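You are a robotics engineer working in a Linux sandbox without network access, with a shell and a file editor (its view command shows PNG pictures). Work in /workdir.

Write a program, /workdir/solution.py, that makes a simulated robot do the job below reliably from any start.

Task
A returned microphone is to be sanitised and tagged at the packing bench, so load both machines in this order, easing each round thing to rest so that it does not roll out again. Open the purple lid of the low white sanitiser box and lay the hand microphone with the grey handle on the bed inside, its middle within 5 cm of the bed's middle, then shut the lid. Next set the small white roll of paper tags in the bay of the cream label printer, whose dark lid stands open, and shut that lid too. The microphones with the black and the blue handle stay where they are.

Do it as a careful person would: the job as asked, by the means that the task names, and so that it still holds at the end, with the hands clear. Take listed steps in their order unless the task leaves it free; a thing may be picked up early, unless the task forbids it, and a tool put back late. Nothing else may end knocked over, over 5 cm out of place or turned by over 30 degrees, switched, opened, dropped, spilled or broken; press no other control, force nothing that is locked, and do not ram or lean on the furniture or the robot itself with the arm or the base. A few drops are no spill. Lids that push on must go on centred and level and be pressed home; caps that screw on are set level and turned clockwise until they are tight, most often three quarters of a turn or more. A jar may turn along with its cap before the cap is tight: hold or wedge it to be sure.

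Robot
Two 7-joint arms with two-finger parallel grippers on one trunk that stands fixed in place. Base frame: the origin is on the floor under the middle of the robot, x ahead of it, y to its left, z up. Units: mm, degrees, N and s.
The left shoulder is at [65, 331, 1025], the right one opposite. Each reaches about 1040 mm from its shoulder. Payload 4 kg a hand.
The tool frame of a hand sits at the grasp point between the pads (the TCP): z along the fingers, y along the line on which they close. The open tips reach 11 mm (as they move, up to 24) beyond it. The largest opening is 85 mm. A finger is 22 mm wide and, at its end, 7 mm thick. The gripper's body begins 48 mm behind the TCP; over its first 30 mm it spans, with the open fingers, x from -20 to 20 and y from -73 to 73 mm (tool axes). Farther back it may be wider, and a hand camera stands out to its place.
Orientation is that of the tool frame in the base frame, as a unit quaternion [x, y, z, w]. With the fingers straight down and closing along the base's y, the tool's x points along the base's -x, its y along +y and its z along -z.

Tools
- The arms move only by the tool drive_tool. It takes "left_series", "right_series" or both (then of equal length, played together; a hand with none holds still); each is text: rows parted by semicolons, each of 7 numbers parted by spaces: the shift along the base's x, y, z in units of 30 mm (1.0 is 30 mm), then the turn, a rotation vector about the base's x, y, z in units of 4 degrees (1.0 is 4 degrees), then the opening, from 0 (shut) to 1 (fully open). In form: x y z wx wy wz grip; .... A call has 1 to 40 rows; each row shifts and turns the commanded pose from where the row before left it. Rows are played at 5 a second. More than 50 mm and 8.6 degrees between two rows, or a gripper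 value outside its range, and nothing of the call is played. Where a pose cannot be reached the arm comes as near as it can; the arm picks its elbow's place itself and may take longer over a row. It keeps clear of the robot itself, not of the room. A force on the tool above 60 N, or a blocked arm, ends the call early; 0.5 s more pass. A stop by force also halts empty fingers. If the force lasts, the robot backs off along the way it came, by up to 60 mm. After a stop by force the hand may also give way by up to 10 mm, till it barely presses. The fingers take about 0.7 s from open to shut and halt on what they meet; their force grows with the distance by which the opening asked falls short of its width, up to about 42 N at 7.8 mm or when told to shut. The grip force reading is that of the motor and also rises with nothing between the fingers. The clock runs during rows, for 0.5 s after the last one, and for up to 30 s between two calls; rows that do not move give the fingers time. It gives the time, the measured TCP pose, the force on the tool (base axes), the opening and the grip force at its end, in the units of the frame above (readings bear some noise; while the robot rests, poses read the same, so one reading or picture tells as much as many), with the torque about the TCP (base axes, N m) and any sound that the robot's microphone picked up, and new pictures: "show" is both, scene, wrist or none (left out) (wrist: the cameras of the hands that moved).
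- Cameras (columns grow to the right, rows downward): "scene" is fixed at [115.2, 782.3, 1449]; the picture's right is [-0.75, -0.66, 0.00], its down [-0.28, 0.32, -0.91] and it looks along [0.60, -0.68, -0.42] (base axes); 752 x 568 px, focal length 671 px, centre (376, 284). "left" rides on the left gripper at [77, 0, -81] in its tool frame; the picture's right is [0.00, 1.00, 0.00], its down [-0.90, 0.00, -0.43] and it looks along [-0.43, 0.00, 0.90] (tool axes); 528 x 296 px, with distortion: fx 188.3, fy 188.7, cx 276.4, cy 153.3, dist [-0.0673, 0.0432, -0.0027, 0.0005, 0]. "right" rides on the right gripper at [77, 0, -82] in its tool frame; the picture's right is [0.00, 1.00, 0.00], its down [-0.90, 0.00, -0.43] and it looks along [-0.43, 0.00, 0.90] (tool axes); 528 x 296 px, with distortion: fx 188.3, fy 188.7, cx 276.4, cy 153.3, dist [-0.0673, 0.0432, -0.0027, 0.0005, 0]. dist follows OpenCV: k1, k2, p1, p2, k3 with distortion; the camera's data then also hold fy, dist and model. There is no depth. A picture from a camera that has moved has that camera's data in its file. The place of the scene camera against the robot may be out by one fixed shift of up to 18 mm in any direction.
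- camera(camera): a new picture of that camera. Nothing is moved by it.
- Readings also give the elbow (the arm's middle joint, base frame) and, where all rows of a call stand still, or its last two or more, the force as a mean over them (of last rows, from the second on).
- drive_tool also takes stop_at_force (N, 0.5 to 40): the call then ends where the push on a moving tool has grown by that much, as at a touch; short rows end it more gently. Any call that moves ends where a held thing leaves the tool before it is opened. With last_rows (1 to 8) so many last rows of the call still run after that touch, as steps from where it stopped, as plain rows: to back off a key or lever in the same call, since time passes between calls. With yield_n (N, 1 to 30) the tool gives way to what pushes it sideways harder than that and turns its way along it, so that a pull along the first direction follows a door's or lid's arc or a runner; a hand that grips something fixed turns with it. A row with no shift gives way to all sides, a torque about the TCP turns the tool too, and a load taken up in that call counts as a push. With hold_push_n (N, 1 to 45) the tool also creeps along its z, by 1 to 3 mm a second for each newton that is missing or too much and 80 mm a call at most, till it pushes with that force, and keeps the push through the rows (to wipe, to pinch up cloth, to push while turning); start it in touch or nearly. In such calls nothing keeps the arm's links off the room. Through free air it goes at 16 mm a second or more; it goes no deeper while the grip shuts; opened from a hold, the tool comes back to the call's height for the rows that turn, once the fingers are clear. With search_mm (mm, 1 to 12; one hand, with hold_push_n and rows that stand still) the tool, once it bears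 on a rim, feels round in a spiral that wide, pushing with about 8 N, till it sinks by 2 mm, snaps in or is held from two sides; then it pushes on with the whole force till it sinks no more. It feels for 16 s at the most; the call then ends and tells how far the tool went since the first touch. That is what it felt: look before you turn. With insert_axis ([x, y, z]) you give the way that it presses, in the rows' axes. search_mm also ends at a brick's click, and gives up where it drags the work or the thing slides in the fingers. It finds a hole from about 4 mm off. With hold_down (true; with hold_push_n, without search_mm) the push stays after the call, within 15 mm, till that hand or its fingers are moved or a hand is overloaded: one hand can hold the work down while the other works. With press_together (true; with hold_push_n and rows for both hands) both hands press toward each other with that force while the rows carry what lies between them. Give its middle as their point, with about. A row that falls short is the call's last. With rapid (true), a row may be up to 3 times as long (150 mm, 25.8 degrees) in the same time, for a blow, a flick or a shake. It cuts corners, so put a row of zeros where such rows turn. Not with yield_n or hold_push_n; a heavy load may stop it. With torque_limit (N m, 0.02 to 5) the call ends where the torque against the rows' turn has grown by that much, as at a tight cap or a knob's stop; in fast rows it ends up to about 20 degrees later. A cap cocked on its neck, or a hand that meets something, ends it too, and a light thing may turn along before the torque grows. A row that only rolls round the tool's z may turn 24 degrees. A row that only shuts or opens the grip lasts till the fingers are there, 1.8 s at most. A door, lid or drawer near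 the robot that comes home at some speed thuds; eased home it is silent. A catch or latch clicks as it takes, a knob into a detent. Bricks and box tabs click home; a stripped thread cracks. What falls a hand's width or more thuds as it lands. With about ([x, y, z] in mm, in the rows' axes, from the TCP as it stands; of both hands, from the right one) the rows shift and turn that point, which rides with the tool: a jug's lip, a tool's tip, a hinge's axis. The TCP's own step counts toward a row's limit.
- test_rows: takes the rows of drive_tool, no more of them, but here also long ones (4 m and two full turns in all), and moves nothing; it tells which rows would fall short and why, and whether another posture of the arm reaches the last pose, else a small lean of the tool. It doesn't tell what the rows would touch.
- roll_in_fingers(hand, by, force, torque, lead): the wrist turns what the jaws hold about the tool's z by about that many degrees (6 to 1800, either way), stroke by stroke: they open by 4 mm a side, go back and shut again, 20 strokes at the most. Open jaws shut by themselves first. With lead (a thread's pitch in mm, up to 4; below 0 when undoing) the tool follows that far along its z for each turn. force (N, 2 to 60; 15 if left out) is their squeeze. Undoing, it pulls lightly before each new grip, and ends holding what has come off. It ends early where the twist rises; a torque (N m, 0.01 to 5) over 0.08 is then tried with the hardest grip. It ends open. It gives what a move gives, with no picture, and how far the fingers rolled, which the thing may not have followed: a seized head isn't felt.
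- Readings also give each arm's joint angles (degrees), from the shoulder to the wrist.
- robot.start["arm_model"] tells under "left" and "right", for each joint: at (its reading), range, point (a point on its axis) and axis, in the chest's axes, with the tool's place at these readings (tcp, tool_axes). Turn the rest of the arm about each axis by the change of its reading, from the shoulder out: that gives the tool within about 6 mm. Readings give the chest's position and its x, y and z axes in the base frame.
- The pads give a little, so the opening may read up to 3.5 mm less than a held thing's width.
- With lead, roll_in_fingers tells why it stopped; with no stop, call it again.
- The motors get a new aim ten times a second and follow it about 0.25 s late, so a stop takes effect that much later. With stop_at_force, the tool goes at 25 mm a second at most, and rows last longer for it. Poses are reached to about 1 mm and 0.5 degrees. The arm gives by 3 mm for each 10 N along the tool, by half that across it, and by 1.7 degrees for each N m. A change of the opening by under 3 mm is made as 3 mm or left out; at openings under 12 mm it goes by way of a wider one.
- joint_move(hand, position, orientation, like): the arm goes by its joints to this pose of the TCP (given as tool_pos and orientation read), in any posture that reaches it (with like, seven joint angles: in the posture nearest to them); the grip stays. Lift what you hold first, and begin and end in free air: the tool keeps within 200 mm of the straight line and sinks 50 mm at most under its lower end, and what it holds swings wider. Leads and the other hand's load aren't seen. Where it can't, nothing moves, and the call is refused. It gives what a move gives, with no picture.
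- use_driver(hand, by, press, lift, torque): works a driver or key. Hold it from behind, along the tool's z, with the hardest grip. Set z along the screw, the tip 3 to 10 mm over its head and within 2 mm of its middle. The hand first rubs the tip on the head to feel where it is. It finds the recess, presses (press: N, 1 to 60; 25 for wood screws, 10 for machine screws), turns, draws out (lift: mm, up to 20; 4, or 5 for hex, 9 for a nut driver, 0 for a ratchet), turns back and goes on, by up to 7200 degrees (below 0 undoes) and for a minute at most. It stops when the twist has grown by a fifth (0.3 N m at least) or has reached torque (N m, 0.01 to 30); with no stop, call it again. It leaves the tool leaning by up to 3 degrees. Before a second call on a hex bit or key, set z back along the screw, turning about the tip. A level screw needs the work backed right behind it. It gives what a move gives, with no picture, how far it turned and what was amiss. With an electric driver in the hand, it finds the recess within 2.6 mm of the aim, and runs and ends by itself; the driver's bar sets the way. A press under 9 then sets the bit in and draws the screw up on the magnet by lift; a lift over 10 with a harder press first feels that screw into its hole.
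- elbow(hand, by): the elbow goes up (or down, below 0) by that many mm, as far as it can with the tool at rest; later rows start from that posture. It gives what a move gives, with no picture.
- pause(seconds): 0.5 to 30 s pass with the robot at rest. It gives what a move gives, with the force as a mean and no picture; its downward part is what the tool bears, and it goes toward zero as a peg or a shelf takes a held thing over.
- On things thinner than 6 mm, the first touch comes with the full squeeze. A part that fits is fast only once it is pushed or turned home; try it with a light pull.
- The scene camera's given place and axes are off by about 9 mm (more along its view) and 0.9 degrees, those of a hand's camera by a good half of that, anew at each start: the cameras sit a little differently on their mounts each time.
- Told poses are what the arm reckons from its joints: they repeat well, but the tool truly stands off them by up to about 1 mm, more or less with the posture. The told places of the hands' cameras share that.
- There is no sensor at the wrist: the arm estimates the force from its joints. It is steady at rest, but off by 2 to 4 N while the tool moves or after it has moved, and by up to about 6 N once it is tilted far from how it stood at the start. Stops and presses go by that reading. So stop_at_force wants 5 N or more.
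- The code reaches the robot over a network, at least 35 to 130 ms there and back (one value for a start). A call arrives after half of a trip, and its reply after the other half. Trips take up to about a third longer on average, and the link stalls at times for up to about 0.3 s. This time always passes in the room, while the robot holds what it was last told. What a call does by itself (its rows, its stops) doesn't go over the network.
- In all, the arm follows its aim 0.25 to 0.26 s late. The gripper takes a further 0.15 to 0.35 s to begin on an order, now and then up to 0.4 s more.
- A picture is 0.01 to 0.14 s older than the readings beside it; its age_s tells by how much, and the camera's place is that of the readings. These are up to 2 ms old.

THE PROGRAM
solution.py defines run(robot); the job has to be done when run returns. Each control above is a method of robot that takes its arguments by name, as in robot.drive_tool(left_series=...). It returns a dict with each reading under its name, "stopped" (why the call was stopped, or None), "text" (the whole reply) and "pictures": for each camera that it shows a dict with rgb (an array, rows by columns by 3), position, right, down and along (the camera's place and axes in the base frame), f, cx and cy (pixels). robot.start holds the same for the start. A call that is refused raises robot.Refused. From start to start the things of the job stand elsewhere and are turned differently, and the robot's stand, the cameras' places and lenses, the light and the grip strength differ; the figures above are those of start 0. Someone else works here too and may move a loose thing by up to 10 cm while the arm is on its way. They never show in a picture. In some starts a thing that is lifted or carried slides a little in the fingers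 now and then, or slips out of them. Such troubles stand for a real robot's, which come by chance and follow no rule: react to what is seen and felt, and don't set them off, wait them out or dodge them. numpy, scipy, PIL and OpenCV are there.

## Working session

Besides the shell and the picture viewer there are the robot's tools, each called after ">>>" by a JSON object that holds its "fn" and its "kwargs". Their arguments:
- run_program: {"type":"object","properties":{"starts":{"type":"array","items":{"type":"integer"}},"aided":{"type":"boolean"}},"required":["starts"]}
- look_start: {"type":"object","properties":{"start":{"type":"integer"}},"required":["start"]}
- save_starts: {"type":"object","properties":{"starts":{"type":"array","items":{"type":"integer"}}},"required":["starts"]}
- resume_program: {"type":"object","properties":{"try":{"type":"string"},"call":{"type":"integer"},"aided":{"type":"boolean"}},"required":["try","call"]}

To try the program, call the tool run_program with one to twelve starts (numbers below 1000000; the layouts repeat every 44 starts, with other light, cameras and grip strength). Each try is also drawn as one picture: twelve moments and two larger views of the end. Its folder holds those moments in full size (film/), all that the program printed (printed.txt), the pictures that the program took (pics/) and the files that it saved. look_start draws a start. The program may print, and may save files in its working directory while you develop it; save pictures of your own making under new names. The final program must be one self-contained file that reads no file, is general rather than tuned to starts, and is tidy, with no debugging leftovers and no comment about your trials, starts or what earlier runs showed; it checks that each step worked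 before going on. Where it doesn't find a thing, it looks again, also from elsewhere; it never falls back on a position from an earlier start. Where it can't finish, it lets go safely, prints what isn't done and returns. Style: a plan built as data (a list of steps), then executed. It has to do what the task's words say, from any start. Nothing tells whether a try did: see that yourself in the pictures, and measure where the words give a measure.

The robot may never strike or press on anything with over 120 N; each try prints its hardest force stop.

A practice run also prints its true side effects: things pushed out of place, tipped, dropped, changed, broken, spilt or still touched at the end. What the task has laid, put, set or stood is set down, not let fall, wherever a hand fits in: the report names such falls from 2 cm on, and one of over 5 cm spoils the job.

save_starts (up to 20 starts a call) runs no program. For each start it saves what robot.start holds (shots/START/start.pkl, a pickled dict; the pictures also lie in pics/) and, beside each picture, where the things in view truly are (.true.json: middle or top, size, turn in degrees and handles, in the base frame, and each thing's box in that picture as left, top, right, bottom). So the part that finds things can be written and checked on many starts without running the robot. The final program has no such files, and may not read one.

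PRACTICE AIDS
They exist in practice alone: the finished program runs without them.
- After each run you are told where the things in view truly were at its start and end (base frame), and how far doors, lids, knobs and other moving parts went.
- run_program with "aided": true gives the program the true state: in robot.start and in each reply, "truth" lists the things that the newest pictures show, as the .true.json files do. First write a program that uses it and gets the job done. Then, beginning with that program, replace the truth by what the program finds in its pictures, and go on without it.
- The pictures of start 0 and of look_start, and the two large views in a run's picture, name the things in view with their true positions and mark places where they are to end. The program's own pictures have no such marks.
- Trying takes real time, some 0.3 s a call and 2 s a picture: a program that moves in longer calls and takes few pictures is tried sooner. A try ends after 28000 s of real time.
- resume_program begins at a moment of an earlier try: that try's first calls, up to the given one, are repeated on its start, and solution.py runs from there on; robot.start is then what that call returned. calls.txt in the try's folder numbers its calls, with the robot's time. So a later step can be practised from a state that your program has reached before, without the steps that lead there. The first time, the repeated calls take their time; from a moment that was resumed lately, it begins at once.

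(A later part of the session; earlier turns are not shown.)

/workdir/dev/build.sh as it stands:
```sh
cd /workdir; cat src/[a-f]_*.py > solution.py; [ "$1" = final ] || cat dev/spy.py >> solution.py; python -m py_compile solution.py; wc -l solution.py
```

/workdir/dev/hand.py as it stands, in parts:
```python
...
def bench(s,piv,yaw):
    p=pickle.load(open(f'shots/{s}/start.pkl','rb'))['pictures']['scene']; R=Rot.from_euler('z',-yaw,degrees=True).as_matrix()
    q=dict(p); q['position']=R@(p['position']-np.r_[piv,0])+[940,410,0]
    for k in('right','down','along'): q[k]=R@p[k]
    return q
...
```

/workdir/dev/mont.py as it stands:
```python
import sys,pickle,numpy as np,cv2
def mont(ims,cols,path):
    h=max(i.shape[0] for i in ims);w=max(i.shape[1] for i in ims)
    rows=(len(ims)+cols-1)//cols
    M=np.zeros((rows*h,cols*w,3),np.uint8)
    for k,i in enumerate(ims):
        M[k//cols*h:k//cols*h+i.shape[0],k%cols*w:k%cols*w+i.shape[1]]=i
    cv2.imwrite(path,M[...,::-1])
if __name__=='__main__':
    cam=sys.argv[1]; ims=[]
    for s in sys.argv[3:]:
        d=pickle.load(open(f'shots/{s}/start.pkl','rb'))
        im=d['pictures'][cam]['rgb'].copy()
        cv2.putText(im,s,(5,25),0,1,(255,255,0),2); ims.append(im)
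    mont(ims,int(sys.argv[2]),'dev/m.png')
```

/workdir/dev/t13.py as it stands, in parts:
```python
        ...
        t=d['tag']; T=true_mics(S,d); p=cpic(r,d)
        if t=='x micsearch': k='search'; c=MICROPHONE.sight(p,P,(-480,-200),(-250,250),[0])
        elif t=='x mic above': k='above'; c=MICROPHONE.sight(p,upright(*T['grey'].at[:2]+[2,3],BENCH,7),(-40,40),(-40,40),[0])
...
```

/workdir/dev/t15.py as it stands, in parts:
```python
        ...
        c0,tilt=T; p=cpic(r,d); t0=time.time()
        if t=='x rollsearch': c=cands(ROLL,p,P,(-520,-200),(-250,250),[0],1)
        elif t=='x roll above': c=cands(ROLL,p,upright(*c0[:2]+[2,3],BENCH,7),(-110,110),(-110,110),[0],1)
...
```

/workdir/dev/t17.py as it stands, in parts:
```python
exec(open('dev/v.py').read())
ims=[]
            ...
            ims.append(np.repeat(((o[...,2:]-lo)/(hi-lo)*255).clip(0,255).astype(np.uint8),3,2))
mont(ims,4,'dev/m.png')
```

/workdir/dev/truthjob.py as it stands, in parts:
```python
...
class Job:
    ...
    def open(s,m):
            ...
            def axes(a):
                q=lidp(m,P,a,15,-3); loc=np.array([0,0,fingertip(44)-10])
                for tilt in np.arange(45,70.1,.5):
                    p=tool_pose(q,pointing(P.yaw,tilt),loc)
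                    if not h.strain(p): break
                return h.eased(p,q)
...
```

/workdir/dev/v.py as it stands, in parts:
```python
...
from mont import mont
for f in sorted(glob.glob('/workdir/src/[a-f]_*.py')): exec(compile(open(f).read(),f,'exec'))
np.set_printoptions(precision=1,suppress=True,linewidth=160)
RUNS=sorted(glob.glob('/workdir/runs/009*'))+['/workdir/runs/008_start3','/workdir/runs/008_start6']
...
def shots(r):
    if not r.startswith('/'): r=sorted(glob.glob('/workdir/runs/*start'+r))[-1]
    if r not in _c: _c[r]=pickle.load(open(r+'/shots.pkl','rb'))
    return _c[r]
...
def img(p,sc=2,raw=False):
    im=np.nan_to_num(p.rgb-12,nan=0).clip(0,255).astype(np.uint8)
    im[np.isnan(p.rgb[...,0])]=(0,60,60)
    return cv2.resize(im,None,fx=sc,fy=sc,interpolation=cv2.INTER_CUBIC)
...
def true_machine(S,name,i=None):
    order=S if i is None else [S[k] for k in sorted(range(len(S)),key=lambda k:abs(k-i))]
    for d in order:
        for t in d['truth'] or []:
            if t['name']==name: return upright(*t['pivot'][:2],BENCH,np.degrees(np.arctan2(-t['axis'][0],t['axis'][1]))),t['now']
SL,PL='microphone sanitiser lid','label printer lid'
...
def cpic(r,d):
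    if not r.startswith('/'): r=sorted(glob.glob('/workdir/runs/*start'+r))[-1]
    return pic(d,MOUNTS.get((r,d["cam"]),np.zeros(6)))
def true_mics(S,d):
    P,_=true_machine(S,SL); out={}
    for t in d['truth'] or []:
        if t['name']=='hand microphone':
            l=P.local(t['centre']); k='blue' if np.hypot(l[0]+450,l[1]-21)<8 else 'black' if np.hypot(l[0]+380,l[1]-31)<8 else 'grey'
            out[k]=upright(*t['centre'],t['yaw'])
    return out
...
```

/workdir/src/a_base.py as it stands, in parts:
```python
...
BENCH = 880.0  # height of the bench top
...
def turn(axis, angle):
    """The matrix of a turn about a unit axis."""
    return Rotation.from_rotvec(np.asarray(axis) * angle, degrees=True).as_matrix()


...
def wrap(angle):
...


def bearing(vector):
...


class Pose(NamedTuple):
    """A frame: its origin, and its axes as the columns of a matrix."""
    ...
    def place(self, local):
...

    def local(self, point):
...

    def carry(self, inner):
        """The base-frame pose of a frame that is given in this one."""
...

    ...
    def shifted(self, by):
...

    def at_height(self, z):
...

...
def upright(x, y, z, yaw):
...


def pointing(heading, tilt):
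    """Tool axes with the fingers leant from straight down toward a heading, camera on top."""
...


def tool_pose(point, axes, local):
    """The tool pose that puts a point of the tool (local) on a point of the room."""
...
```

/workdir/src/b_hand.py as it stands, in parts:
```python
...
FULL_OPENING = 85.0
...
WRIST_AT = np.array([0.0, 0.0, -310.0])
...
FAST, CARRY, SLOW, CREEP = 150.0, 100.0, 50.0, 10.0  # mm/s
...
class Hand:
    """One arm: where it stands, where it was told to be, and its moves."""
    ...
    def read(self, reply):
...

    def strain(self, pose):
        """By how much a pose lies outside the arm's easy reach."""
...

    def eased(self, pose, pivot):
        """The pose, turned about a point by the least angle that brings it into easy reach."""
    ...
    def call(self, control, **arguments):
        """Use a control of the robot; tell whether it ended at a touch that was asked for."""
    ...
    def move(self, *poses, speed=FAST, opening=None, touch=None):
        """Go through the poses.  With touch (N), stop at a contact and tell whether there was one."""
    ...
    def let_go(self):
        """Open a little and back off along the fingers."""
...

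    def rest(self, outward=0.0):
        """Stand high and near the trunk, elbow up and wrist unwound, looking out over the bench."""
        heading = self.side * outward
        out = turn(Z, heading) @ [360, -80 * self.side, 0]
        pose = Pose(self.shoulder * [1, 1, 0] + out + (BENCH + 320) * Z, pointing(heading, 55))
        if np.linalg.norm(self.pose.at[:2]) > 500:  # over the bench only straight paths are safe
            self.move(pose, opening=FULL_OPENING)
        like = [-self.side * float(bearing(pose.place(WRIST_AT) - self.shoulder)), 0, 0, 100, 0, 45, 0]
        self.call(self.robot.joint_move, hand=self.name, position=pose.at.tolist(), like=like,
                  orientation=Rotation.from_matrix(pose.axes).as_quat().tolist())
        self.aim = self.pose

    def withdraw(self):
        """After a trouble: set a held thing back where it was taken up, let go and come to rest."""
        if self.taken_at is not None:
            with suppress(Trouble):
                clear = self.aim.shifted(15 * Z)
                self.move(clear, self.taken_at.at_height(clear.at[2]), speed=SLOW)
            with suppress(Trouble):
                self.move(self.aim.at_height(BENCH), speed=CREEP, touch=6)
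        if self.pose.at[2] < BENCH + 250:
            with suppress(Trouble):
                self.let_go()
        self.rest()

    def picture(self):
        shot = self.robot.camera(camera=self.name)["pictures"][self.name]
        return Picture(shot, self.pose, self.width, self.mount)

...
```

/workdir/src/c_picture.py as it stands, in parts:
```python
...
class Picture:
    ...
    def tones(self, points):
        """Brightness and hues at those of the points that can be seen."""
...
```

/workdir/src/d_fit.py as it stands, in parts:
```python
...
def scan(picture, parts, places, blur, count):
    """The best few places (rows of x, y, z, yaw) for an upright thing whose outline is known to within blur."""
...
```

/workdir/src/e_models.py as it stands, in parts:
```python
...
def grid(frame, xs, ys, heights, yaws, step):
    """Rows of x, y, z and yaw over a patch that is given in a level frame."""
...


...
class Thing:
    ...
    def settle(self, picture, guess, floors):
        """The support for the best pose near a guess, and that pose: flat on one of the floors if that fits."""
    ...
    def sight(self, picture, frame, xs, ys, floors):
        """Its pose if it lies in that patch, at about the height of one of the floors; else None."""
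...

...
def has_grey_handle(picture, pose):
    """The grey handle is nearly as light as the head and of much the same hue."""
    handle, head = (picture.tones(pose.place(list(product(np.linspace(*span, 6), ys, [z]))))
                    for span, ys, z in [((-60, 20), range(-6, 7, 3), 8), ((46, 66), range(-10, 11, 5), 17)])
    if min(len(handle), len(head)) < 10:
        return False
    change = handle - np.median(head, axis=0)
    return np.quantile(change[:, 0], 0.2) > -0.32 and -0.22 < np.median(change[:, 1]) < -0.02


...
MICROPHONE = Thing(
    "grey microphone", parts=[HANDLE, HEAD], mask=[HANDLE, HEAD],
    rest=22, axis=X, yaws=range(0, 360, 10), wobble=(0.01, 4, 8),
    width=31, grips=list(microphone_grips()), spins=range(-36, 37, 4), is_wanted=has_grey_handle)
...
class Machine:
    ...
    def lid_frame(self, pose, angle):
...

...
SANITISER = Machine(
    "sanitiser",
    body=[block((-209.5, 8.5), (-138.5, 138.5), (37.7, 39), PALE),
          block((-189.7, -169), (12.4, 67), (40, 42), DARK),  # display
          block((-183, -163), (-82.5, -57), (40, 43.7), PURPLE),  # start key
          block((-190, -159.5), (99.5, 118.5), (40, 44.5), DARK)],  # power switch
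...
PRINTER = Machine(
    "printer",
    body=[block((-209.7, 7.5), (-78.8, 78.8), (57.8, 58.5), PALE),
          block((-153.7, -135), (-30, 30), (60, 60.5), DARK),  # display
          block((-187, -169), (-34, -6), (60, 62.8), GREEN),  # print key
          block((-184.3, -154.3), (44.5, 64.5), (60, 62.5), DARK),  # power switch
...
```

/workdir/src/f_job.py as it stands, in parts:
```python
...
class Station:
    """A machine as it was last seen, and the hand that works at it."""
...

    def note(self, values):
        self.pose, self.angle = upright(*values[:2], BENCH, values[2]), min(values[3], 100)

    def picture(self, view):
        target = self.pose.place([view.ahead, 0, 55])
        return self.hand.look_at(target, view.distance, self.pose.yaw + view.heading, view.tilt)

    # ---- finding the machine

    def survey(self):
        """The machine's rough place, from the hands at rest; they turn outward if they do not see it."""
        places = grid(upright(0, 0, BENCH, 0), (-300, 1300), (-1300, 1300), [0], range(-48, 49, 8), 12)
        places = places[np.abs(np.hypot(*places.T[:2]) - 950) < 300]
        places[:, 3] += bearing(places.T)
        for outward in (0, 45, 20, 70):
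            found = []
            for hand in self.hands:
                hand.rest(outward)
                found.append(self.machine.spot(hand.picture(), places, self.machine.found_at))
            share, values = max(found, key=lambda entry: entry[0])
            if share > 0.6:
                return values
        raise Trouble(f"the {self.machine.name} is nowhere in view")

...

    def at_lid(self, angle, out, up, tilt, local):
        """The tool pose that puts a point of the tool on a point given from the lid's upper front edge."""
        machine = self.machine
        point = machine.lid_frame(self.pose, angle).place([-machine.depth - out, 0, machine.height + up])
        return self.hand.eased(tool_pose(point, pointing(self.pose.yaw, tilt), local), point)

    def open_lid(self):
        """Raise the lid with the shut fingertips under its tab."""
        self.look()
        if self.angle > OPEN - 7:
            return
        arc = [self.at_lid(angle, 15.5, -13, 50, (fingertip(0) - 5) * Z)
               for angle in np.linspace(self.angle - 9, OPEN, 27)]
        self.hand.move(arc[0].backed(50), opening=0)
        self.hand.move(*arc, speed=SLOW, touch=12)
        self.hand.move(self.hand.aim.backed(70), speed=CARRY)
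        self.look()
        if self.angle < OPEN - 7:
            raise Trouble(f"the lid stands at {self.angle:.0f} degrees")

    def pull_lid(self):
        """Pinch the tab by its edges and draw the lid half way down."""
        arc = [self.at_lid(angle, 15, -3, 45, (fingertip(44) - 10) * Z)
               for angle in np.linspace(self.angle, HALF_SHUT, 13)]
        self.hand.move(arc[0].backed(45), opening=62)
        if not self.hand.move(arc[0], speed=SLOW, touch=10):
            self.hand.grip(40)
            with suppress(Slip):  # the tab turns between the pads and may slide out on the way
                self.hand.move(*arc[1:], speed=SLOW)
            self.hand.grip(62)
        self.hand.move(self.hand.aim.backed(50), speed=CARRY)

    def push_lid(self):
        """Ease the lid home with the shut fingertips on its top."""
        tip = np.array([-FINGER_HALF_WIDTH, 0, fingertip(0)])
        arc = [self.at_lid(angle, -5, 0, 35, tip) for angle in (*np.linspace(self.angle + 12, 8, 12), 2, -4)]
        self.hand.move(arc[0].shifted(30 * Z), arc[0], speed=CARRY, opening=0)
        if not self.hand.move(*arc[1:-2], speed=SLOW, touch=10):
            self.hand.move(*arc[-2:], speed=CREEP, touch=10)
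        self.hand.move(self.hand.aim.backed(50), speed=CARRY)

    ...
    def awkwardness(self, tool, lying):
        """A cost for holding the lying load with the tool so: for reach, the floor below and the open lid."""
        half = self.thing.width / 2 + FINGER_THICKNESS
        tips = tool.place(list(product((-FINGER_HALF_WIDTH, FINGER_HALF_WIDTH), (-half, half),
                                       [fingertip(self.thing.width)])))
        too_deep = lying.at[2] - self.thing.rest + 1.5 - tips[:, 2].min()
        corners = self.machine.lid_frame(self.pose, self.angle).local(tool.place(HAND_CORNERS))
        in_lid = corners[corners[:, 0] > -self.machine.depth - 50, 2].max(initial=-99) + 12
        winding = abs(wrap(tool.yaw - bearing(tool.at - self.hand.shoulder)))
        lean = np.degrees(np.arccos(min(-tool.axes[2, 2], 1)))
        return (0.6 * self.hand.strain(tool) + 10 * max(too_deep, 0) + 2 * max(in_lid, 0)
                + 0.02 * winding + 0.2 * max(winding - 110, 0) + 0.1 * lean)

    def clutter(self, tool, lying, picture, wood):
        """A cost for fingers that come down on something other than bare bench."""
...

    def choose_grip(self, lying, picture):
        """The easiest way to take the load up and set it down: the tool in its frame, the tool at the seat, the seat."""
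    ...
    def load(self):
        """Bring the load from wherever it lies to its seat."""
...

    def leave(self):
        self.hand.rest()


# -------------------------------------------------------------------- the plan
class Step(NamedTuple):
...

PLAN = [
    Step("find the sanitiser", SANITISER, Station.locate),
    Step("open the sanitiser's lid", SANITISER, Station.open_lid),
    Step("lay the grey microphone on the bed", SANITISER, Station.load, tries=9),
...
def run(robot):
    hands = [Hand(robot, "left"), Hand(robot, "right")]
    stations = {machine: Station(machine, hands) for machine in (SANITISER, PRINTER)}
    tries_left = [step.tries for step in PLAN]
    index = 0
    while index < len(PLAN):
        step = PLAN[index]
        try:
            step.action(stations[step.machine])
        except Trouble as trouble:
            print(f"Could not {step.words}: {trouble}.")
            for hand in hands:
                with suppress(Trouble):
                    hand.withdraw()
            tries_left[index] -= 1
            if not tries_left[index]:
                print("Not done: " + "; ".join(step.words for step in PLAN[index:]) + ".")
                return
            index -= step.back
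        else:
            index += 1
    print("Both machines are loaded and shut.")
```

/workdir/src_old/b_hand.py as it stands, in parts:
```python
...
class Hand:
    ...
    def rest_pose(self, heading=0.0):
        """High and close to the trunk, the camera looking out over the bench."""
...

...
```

```bash
cd /workdir; cat > dev/ed.py <<'E'
def sub(path,a,b,n=1):
    path='/workdir/src/'+{'a':'a_base','b':'b_hand','c':'c_picture','d':'d_fit','e':'e_models','f':'f_job'}[path]+'.py'
    s=open(path).read(); assert s.count(a)>=1,(path,a); open(path,'w').write(s.replace(a,b,n))
def between(path,a,b,new):
    p='/workdir/src/'+{'a':'a_base','b':'b_hand','c':'c_picture','d':'d_fit','e':'e_models','f':'f_job'}[path]+'.py'
    s=open(p).read(); i=s.index(a); j=s.index(b,i); open(p,'w').write(s[:i]+new+s[j:])
E
python - <<'E'
exec(open('dev/ed.py').read())
between('b','    def rest(self','    def picture(self','''    def rest_pose(self, outward=0.0):
        """High and near the trunk, the camera looking out over the bench."""
        out = turn(Z, self.side * outward) @ [360, -80 * self.side, 0]
        return Pose(self.shoulder * [1, 1, 0] + out + (BENCH + 320) * Z, pointing(self.side * outward, 55))

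    def unwind(self):
        """Go to the rest pose by the joints, from near it, with the elbow up and the wrist straight."""
        pose = self.rest_pose()
        like = [-self.side * float(bearing(pose.place(WRIST_AT) - self.shoulder)), 0, 0, 100, 0, 45, 0]
        self.call(self.robot.joint_move, hand=self.name, position=pose.at.tolist(), like=like,
                  orientation=Rotation.from_matrix(pose.axes).as_quat().tolist())
        self.aim = self.pose

    def withdraw(self):
        """After a trouble: set a held thing back where it was taken up, let go and come to rest."""
        if self.taken_at is not None:
            with suppress(Trouble):
                clear = self.aim.shifted(15 * Z)
                self.move(clear, self.taken_at.at_height(clear.at[2]), speed=SLOW)
            with suppress(Trouble):
                self.move(self.aim.at_height(BENCH), speed=CREEP, touch=6)
        with suppress(Trouble):
            if self.pose.at[2] < BENCH + 250:
                self.let_go()
        with suppress(Trouble):
            self.move(self.rest_pose())
        with suppress(Trouble):
            if np.linalg.norm(self.pose.at - self.rest_pose().at) < 100:
                self.unwind()

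''')
sub('f','''                hand.rest(outward)
''','''                hand.move(hand.rest_pose(outward), opening=FULL_OPENING)
''')
sub('f','''    # ---- finding the machine
''','''    def get_ready(self):
        for hand in self.hands:
            hand.unwind()

    def leave(self):
        self.hand.move(self.hand.rest_pose())

    # ---- finding the machine
''')
sub('f','''
    def leave(self):
        self.hand.rest()
''','')
sub('f','''                with suppress(Trouble):
                    hand.withdraw()''','''                hand.withdraw()''')
sub('f','''PLAN = [
''','''PLAN = [
    Step("raise the hands to look", SANITISER, Station.get_ready),
''')
between('f','    def at_lid','    def open_lid','''    def at_lid(self, angle, out, up, tilts, local):
        """The tool pose that puts a point of the tool on a point given from the lid's upper front edge."""
        machine = self.machine
        point = machine.lid_frame(self.pose, angle).place([-machine.depth - out, 0, machine.height + up])
        poses = (tool_pose(point, pointing(self.pose.yaw, tilt), local) for tilt in tilts)
        return self.hand.eased(min(poses, key=self.hand.strain), point)

''')
sub('f','15.5, -13, 50,','15.5, -13, [50],')
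sub('f','15, -3, 45,','15, -3, range(45, 71),')
sub('f','-5, 0, 35,','-5, 0, [35],')
E
sh dev/build.sh
cat > dev/t18.py <<'E'
exec(open('dev/v.py').read())
class R: pass
for r in RUNS[:8]:
    S=shots(r); st0=pickle.load(open('shots/0/start.pkl','rb')); R.start=st0
    hands=[Hand(R,'left'),Hand(R,'right')]
    for m,n,tag in((SANITISER,SL,'x micsearch'),(PRINTER,PL,'x rollsearch')):
        s=Station(m,hands); i=[d['tag'] for d in S].index(tag); P,_=true_machine(S,n); s.note([*P.at[:2],P.yaw,97 if m is SANITISER else 100])
        s.hand=min(hands,key=lambda h:np.linalg.norm(P.place(m.seat)-h.shoulder)); p=cpic(r,S[i]); t=time.time()
        lying=m.load.sight(p,P,(-550,-200),(-320,321),s.floors); t1=time.time()
        if lying is None: print(r,m.name,'none'); continue
        hold,rel,seat=s.choose_grip(lying,p); g=lying.carry(hold); L=lambda q:np.degrees(np.arccos(min(1,-q.axes[2,2])))
        wood = np.median(p.tones(grid(lying, (-150, 150), (-150, 150), [0], [0], 10)[:, :3]), axis=0)
        print(r[-3:],P.local(lying.at),f'{wrap(lying.yaw-P.yaw):.0f} hold {hold.at} take lean {L(g):.0f} hd {wrap(g.yaw-s.pose.yaw):.0f} cost {s.awkwardness(g,lying):.1f}+{s.clutter(g,lying,p,wood)} put lean {L(rel):.0f} hd {wrap(rel.yaw-s.pose.yaw):.0f} cost {s.awkwardness(rel,seat):.1f} strain {s.hand.strain(rel):.0f} cpu {t1-t:.1f} {time.time()-t1:.1f}')
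E
python dev/t18.py
```

```text
1033 solution.py
t45 [-290.2   31.4   22. ] -75 hold [15.   0.  12.7] take lean 0 hd 105 cost 1.9+0 put lean 28 hd 90 cost 4.5 strain 0 cpu 4.3 0.6
t45 [-370.8   62.5   15. ] 0 hold [-5.6 -3.2 15.2] take lean 38 hd 30 cost 3.9+0 put lean 38 hd 10 cost 3.9 strain 0 cpu 1.1 0.1
t48 [-309.5   39.8   22. ] -90 hold [13.5 -0.  12.2] take lean 16 hd 90 cost 2.2+0 put lean 25 hd 96 cost 3.6 strain 0 cpu 4.3 0.6
t48 [-389.2  -11.5   15. ] -0 hold [-0.6  3.4 15.2] take lean 23 hd -80 cost 3.9+0 put lean 23 hd 0 cost 2.3 strain 0 cpu 1.0 0.1
t49 [-294.8  -34.6   22. ] -89 hold [15.   0.   8.7] take lean 0 hd 91 cost 1.5+0 put lean 8 hd 90 cost 2.3 strain 0 cpu 4.3 0.7
t49 [-400.8  120.7   15. ] 0 hold [-1.5  2.5 15. ] take lean 20 hd -60 cost 2.4+0 put lean 20 hd -50 cost 2.9 strain 0 cpu 1.1 0.1
t52 [-309.9   39.    22. ] -90 hold [15.   0.   8.7] take lean 0 hd 90 cost 1.2+0 put lean 8 hd 90 cost 2.3 strain 0 cpu 4.3 0.7
t52 [-408.3  -31.2   15. ] 0 hold [-1.7  3.  15.2] take lean 23 hd -60 cost 2.4+0 put lean 23 hd -40 cost 2.5 strain 0 cpu 1.1 0.1
t56 [-310.6   40.7   22. ] -90 hold [15.   0.  12.7] take lean 0 hd 90 cost 1.5+0 put lean 28 hd 90 cost 6.2 strain 3 cpu 3.9 0.7
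t56 [-426.5  -29.4   15. ] 0 hold [-6.1 -3.5 15.1] take lean 41 hd 30 cost 4.2+0 put lean 41 hd 20 cost 4.2 strain 0 cpu 1.1 0.1
t61 [-283.5  -69.1   22. ] -116 hold [13.5 -0.  12.2] take lean 16 hd 64 cost 1.9+0 put lean 25 hd 96 cost 3.6 strain 0 cpu 3.7 0.7
t61 [-414.9   51.2   15. ] -0 hold [-1.2  3.3 15.2] take lean 23 hd -70 cost 4.0+0 put lean 23 hd 0 cost 2.3 strain 0 cpu 1.2 0.1
t77 [-325.4 -117.1   22. ] 2 hold [15.   0.  12.7] take lean 0 hd 2 cost 0.1+0 put lean 28 hd 90 cost 4.5 strain 0 cpu 3.9 0.6
t77 [-410.1   71.    15. ] -0 hold [-5.6 -3.2 15.2] take lean 38 hd 30 cost 3.8+0 put lean 38 hd 10 cost 3.9 strain 0 cpu 1.1 0.1
/workdir/runs/009_start79 sanitiser none
t79 [-403.6  -26.1   15. ] 0 hold [-6.  -2.2 15.2] take lean 38 hd 20 cost 3.8+0 put lean 38 hd 10 cost 3.9 strain 0 cpu 1.3 0.1
```

```bash
cd /workdir; cat > dev/t19.py <<'E'
exec(open('dev/v.py').read())
def tonesof(picture,pose):
    handle, head = (picture.tones(pose.place(list(product(np.linspace(*span, 6), ys, [z])))) for span, ys, z in [((-60, 20), range(-6, 7, 3), 8), ((46, 66), range(-10, 11, 5), 17)])
    if min(len(handle),len(head))<10: return 'hidden'
    c=handle-np.median(head,0); return f'q{np.quantile(c[:,0],.2):.2f} m{np.median(c[:,0]):.2f} h{np.median(c[:,1]):.2f}'
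ims=[]
for r in RUNS:
    S=shots(r); P,_=true_machine(S,SL); i=[d['tag'] for d in S].index('x micsearch'); p=cpic(r,S[i]); T=true_mics(S,S[i])
    rows=scan(p,MICROPHONE.mask,grid(P,(-550,-200),(-320,321),[22,62],MICROPHONE.yaws,6),6,16); out=[]
    for k,m in T.items():
        rk=[j for j,row in enumerate(rows) if np.linalg.norm(row[:2]-m.at[:2])<25 and abs(wrap(row[3]-m.yaw))<25]
        sh,q=MICROPHONE.settle(p,m,(0,40))
        out.append(f"{k} {[(j,round(MICROPHONE.settle(p,upright(*rows[j]),(0,40))[0].mean(),2).item()) for j in rk]} {sh.mean():.2f} {tonesof(p,q)}")
    print(r[-3:],' | '.join(out))
    if r.endswith('79'): cv2.imwrite('dev/m.png',img(p,2)[...,::-1])
E
python dev/t19.py
```

```text
t45 grey [(1, 0.88), (6, 0.88)] 0.88 q-0.21 m-0.11 h-0.08 | black [(2, 0.94), (8, 0.61)] 0.92 q-0.48 m-0.27 h-0.02 | blue [(0, 0.82), (3, 0.73), (10, 0.39)] 0.80 q-0.31 m-0.16 h-0.42
t48 grey [(0, 0.86), (2, 0.86)] 0.86 q-0.20 m-0.10 h-0.08 | black [(3, 0.92), (9, 0.94)] 0.92 q-0.48 m-0.28 h-0.02 | blue [(1, 0.83), (4, 0.83)] 0.83 q-0.28 m-0.15 h-0.40
t49 grey [(0, 0.81), (2, 0.83)] 0.83 q-0.21 m-0.12 h-0.08 | black [(3, 0.98), (9, 0.98)] 0.98 q-0.47 m-0.28 h-0.03 | blue [(1, 0.8), (5, 0.65)] 0.80 q-0.30 m-0.15 h-0.40
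t52 grey [(0, 0.81), (3, 0.69)] 0.83 q-0.22 m-0.12 h-0.07 | black [(2, 0.93), (10, 0.79)] 0.93 q-0.48 m-0.28 h-0.03 | blue [(1, 0.8), (5, 0.71), (9, 0.48)] 0.80 q-0.31 m-0.15 h-0.42
t56 grey [(0, 0.76), (5, 0.76)] 0.86 q-0.22 m-0.12 h-0.08 | black [(2, 0.96), (9, 0.76)] 0.96 q-0.49 m-0.29 h-0.02 | blue [(1, 0.82), (4, 0.73), (11, 0.5)] 0.82 q-0.29 m-0.14 h-0.41
t61 grey [(1, 0.88), (6, 0.88)] 0.88 q-0.21 m-0.12 h-0.07 | black [(2, 0.92), (8, 0.68)] 0.91 q-0.45 m-0.25 h-0.01 | blue [(0, 0.77), (3, 0.71)] 0.77 q-0.29 m-0.14 h-0.40
t77 grey [(1, 0.83), (3, 0.85), (14, 0.42)] 0.83 q-0.09 m-0.06 h-0.09 | black [(4, 0.89), (6, 0.89)] 0.89 q-0.58 m-0.42 h0.00 | blue [(0, 0.83), (2, 0.85), (11, 0.43)] 0.83 q-0.31 m-0.16 h-0.42
t79 grey [(11, 0.49)] 0.94 q-0.09 m-0.07 h-0.09 | black [(1, 0.93), (8, 0.84)] 0.93 q-0.49 m-0.30 h-0.01 | blue [(0, 0.87), (2, 0.67), (12, 0.46)] 0.85 q-0.29 m-0.15 h-0.43
rt3 grey [(1, 0.89), (4, 0.89)] 0.89 q-0.19 m-0.11 h-0.09 | black [(3, 0.92), (11, 0.96)] 0.94 q-0.48 m-0.28 h-0.02 | blue [(0, 0.8), (5, 0.7)] 0.80 q-0.28 m-0.15 h-0.40
rt6 grey [(0, 0.82), (4, 0.82)] 0.82 q-0.21 m-0.12 h-0.08 | black [(2, 0.93), (13, 0.93)] 0.93 q-0.47 m-0.28 h-0.02 | blue [(1, 0.82), (5, 0.67)] 0.80 q-0.30 m-0.14 h-0.41
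```

View /workdir/dev/m.png

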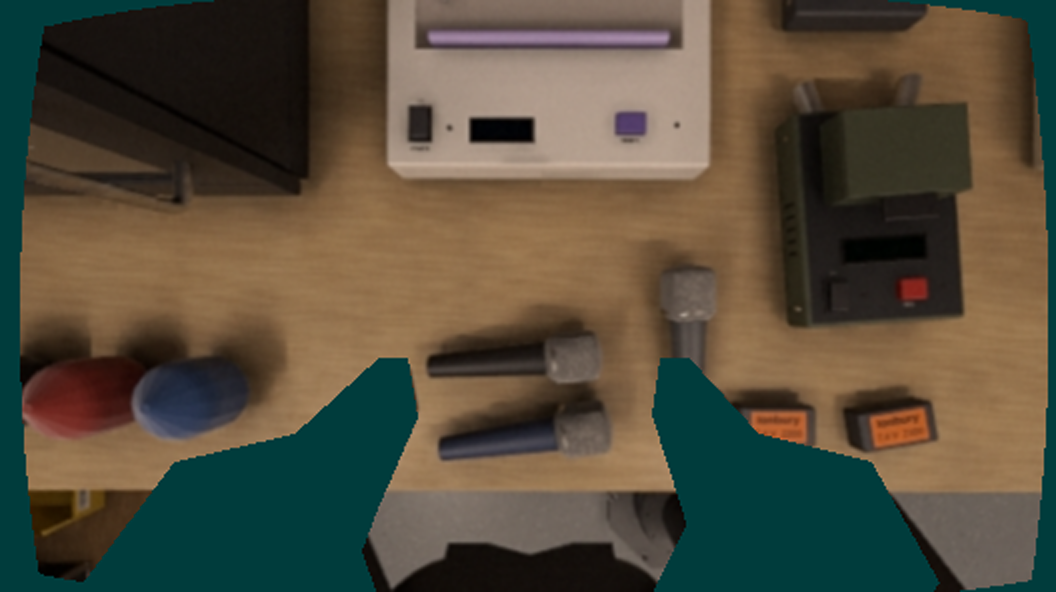

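```bash
cd /workdir; python - <<'E'
exec(open('dev/ed.py').read())
sub('f','max(initial=-99) + 12','max(initial=-99) + 18')
sub('f','2 * max(in_lid, 0)','max(in_lid, 0)')
sub('e','> -0.32 and','> -0.33 and')
E
sh dev/build.sh
```

```text
1033 solution.py
```

>>> {"fn": "run_program", "kwargs": {"starts": [89,91,93], "aided": true}}

```text
start 89: the program ran to its end; ended at 226 s after 100 calls; force stops 0; side effects: none; picture: runs/010_start89/film.png
truly, at the start (base frame, mm): microphone sanitiser lid middle [879.0, 410.0, 966.0], turned to -0.0 degrees (shut 0.0, open 100.0); hand microphone middle [651.0, 442.0, 902.0], turned -75.0 degrees; tag roll middle [579.0, -67.0, 895.0], turned -33.0 degrees; label printer roll bay top [900.0, -130.0, 942.0], turned -90.0 degrees; label printer lid middle [986.0, -130.0, 992.0], turned to 100.0 degrees (shut 0.0, open 100.0); battery pack middle [500.0, 200.0, 890.0], turned -90.0 degrees; battery pack middle [500.0, 90.0, 890.0], turned -80.0 degrees; hand microphone middle [490.0, 431.0, 902.0], turned -80.0 degrees; field recorder  switch middle [619.0, 160.0, 919.0], turned to -7.0 degrees (shut -7.0, open 7.0); field recorder record key middle [626.0, 95.0, 917.0], slid to -0.0 (shut 0.0, open 3.0); hand microphone middle [560.0, 441.0, 902.0], turned -85.0 degrees; uncrimped badge middle [510.0, -270.0, 883.0], turned -90.0 degrees; field recorder middle [707.0, 121.0, 904.0], turned -86.0 degrees; field recorder battery lid middle [731.0, 123.0, 936.0], turned to -0.0 degrees (shut 0.0, open 100.0); uncrimped badge middle [510.0, -340.0, 883.0], turned -90.0 degrees
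truly, at the end (base frame, mm): microphone sanitiser lid middle [879.0, 410.0, 966.0], turned to -0.0 degrees (shut 0.0, open 100.0); tag roll middle [899.0, -129.0, 957.0], turned -56.0 degrees; label printer roll bay top [900.0, -130.0, 942.0], turned -90.0 degrees; label printer lid middle [897.0, -130.0, 971.0], turned to -0.0 degrees (shut 0.0, open 100.0); battery pack middle [500.0, 200.0, 890.0], turned -90.0 degrees; uncrimped badge middle [510.0, -270.0, 883.0], turned -90.0 degrees; uncrimped badge middle [510.0, -340.0, 883.0], turned -90.0 degrees; hand microphone middle [490.0, 431.0, 902.0], turned -80.0 degrees; field recorder  switch middle [619.0, 160.0, 919.0], turned to -7.0 degrees (shut -7.0, open 7.0); battery pack middle [500.0, 90.0, 890.0], turned -80.0 degrees; uncrimped badge middle [510.0, -410.0, 883.0], turned -90.0 degrees; badge press lever middle [758.0, -370.0, 1120.0], turned to -42.0 degrees (shut -42.0, open 0.0); hand microphone middle [560.0, 441.0, 902.0], turned -85.0 degrees; field recorder record key middle [626.0, 95.0, 917.0], slid to -0.0 (shut 0.0, open 3.0); field recorder battery lid middle [731.0, 123.0, 936.0], turned to -0.0 degrees (shut 0.0, open 100.0); field recorder middle [707.0, 121.0, 904.0], turned -86.0 degrees
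truly, parts that move: microphone sanitiser lid turns from 0 (shut) to 100 (open) degrees: -0 at the start, -0 to 96.8 on the way, -0 at the end; label printer lid turns from 0 (shut) to 100 (open) degrees: 100 at the start, -0 to 100 on the way, -0 at the end; field recorder  switch turns from -7 (shut) to 7 (open) degrees: -7 at the start, -7 to -7 on the way, -7 at the end; field recorder record key slides from 0 (shut) to 3 (open) mm: -0 at the start, -0 to -0 on the way, -0 at the end; field recorder battery lid turns from 0 (shut) to 100 (open) degrees: -0 at the start, -0 to -0 on the way, -0 at the end; badge press lever turns from -42 (shut) to 0 (open) degrees: -42 at the start, -42 to -42 on the way, -42 at the end; microphone sanitiser start key slides from 0 (shut) to 3 (open) mm: -0 at the start, -0 to -0 on the way, -0 at the end; microphone sanitiser power switch turns from -7 (shut) to 7 (open) degrees: -7 at the start, -7 to -7 on the way, -7 at the end
Both machines are loaded and shut.

start 91: the program ran to its end; ended at 241 s after 111 calls; force stops 0; side effects: none; picture: runs/010_start91/film.png
truly, at the start (base frame, mm): microphone sanitiser lid middle [911.0, -331.0, 966.0], turned to -0.0 degrees (shut 0.0, open 100.0); hand microphone middle [746.0, -164.0, 902.0], turned 32.0 degrees; tag roll middle [308.0, -538.0, 895.0], turned -105.0 degrees; label printer roll bay top [545.0, -728.0, 942.0], turned -135.0 degrees; label printer lid middle [606.0, -789.0, 992.0], turned to 100.0 degrees (shut 0.0, open 100.0); label printer print key middle [439.0, -650.0, 942.0], slid to -0.0 (shut 0.0, open 3.0); label printer power switch middle [499.0, -604.0, 944.0], turned to -7.0 degrees (shut -7.0, open 7.0); badge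 press lever middle [275.0, -798.0, 1120.0], turned to -42.0 degrees (shut -42.0, open 0.0); field recorder record key middle [510.0, -375.0, 917.0], slid to -0.0 (shut 0.0, open 3.0); uncrimped badge middle [170.0, -551.0, 883.0], turned -135.0 degrees; battery pack middle [495.0, -212.0, 890.0], turned -135.0 degrees; label printer middle [481.0, -664.0, 914.0], turned -135.0 degrees; field recorder battery lid middle [604.0, -430.0, 936.0], turned to -0.0 degrees (shut 0.0, open 100.0); battery pack middle [417.0, -290.0, 890.0], turned -125.0 degrees; field recorder middle [586.0, -414.0, 904.0], turned -131.0 degrees; field recorder  switch middle [551.0, -324.0, 919.0], turned to -7.0 degrees (shut -7.0, open 7.0)
truly, at the end (base frame, mm): microphone sanitiser lid middle [912.0, -331.0, 966.0], turned to -0.0 degrees (shut 0.0, open 100.0); microphone sanitiser bed top [913.0, -332.0, 920.0], turned -135.0 degrees; label printer roll bay top [545.0, -728.0, 942.0], turned -135.0 degrees; label printer lid middle [543.0, -726.0, 971.0], turned to -0.0 degrees (shut 0.0, open 100.0); battery pack middle [417.0, -290.0, 890.0], turned -125.0 degrees; field recorder  switch middle [551.0, -324.0, 919.0], turned to -7.0 degrees (shut -7.0, open 7.0); field recorder record key middle [510.0, -375.0, 917.0], slid to -0.0 (shut 0.0, open 3.0); battery pack middle [495.0, -212.0, 890.0], turned -135.0 degrees; field recorder battery lid middle [604.0, -430.0, 936.0], turned to -0.0 degrees (shut 0.0, open 100.0); field recorder middle [586.0, -414.0, 904.0], turned -131.0 degrees; hand microphone middle [651.0, -41.0, 902.0], turned -125.0 degrees; hand microphone middle [708.0, -84.0, 902.0], turned -130.0 degrees; label printer power switch middle [499.0, -604.0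, 944.0], turned to -7.0 degrees (shut -7.0, open 7.0)
truly, parts that move: microphone sanitiser lid turns from 0 (shut) to 100 (open) degrees: -0 at the start, -0 to 97.5 on the way, -0 at the end; label printer lid turns from 0 (shut) to 100 (open) degrees: 100 at the start, -0 to 100 on the way, -0 at the end; label printer print key slides from 0 (shut) to 3 (open) mm: -0 at the start, -0 to -0 on the way, -0 at the end; label printer power switch turns from -7 (shut) to 7 (open) degrees: -7 at the start, -7 to -7 on the way, -7 at the end; badge press lever turns from -42 (shut) to 0 (open) degrees: -42 at the start, -42 to -42 on the way, -42 at the end; field recorder record key slides from 0 (shut) to 3 (open) mm: -0 at the start, -0 to -0 on the way, -0 at the end; field recorder battery lid turns from 0 (shut) to 100 (open) degrees: -0 at the start, -0 to -0 on the way, -0 at the end; field recorder  switch turns from -7 (shut) to 7 (open) degrees: -7 at the start, -7 to -7 on the way, -7 at the end
Could not set the tag roll in the bay: the tag roll is no longer where it was seen.
Both machines are loaded and shut.

start 93: the program ran to its end; ended at 227 s after 104 calls; force stops 0; side effects: none; picture: runs/010_start93/film.png
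truly, at the start (base frame, mm): microphone sanitiser lid middle [367.0, 876.0, 966.0], turned to -0.0 degrees (shut 0.0, open 100.0); hand microphone middle [227.0, 686.0, 902.0], turned -44.0 degrees; tag roll middle [430.0, 346.0, 895.0], turned 34.0 degrees; label printer roll bay top [764.0, 509.0, 942.0], turned -45.0 degrees; label printer lid middle [825.0, 570.0, 992.0], turned to 100.0 degrees (shut 0.0, open 100.0); field recorder  switch middle [360.0, 515.0, 919.0], turned to -7.0 degrees (shut -7.0, open 7.0); field recorder record key middle [410.0, 474.0, 917.0], slid to -0.0 (shut 0.0, open 3.0); field recorder battery lid middle [465.0, 568.0, 936.0], turned to -0.0 degrees (shut 0.0, open 100.0); battery pack middle [325.0, 382.0, 890.0], turned -35.0 degrees; battery pack middle [248.0, 460.0, 890.0], turned -45.0 degrees; field recorder middle [450.0, 550.0, 904.0], turned -41.0 degrees; microphone sanitiser start key middle [336.0, 746.0, 922.0], slid to -0.0 (shut 0.0, open 3.0); label printer power switch middle [640.0, 463.0, 944.0], turned to -7.0 degrees (shut -7.0, open 7.0); uncrimped badge middle [587.0, 134.0, 883.0], turned -45.0 degrees; hand microphone middle [120.0, 672.0, 902.0], turned -40.0 degrees; hand microphone middle [77.0, 616.0, 902.0], turned -35.0 degrees
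truly, at the end (base frame, mm): microphone sanitiser lid middle [367.0, 876.0, 966.0], turned to -0.0 degrees (shut 0.0, open 100.0); label printer roll bay top [764.0, 509.0, 942.0], turned -45.0 degrees; label printer lid middle [762.0, 507.0, 971.0], turned to -0.0 degrees (shut 0.0, open 100.0); battery pack middle [325.0, 382.0, 890.0], turned -35.0 degrees; field recorder record key middle [410.0, 474.0, 917.0], slid to -0.0 (shut 0.0, open 3.0); uncrimped badge middle [587.0, 134.0, 883.0], turned -45.0 degrees; field recorder  switch middle [360.0, 515.0, 919.0], turned to -7.0 degrees (shut -7.0, open 7.0); label printer power switch middle [640.0, 463.0, 944.0], turned to -7.0 degrees (shut -7.0, open 7.0); label printer print key middle [686.0, 403.0, 942.0], slid to -0.0 (shut 0.0, open 3.0); battery pack middle [248.0, 460.0, 890.0], turned -45.0 degrees; field recorder battery lid middle [465.0, 568.0, 936.0], turned to -0.0 degrees (shut 0.0, open 100.0); field recorder middle [450.0, 550.0, 904.0], turned -41.0 degrees; uncrimped badge middle [636.0, 85.0, 883.0], turned -45.0 degrees; badge press lever middle [833.0, 239.0, 1120.0], turned to -42.0 degrees (shut -42.0, open 0.0)
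truly, parts that move: microphone sanitiser lid turns from 0 (shut) to 100 (open) degrees: -0 at the start, -0 to 98.8 on the way, -0 at the end; label printer lid turns from 0 (shut) to 100 (open) degrees: 100 at the start, -0 to 100 on the way, -0 at the end; field recorder  switch turns from -7 (shut) to 7 (open) degrees: -7 at the start, -7 to -7 on the way, -7 at the end; field recorder record key slides from 0 (shut) to 3 (open) mm: -0 at the start, -0 to -0 on the way, -0 at the end; field recorder battery lid turns from 0 (shut) to 100 (open) degrees: -0 at the start, -0 to -0 on the way, -0 at the end; microphone sanitiser start key slides from 0 (shut) to 3 (open) mm: -0 at the start, -0 to -0 on the way, -0 at the end; label printer power switch turns from -7 (shut) to 7 (open) degrees: -7 at the start, -7 to -7 on the way, -7 at the end; label printer print key slides from 0 (shut) to 3 (open) mm: -0 at the start, -0 to -0 on the way, -0 at the end
Both machines are loaded and shut.
```

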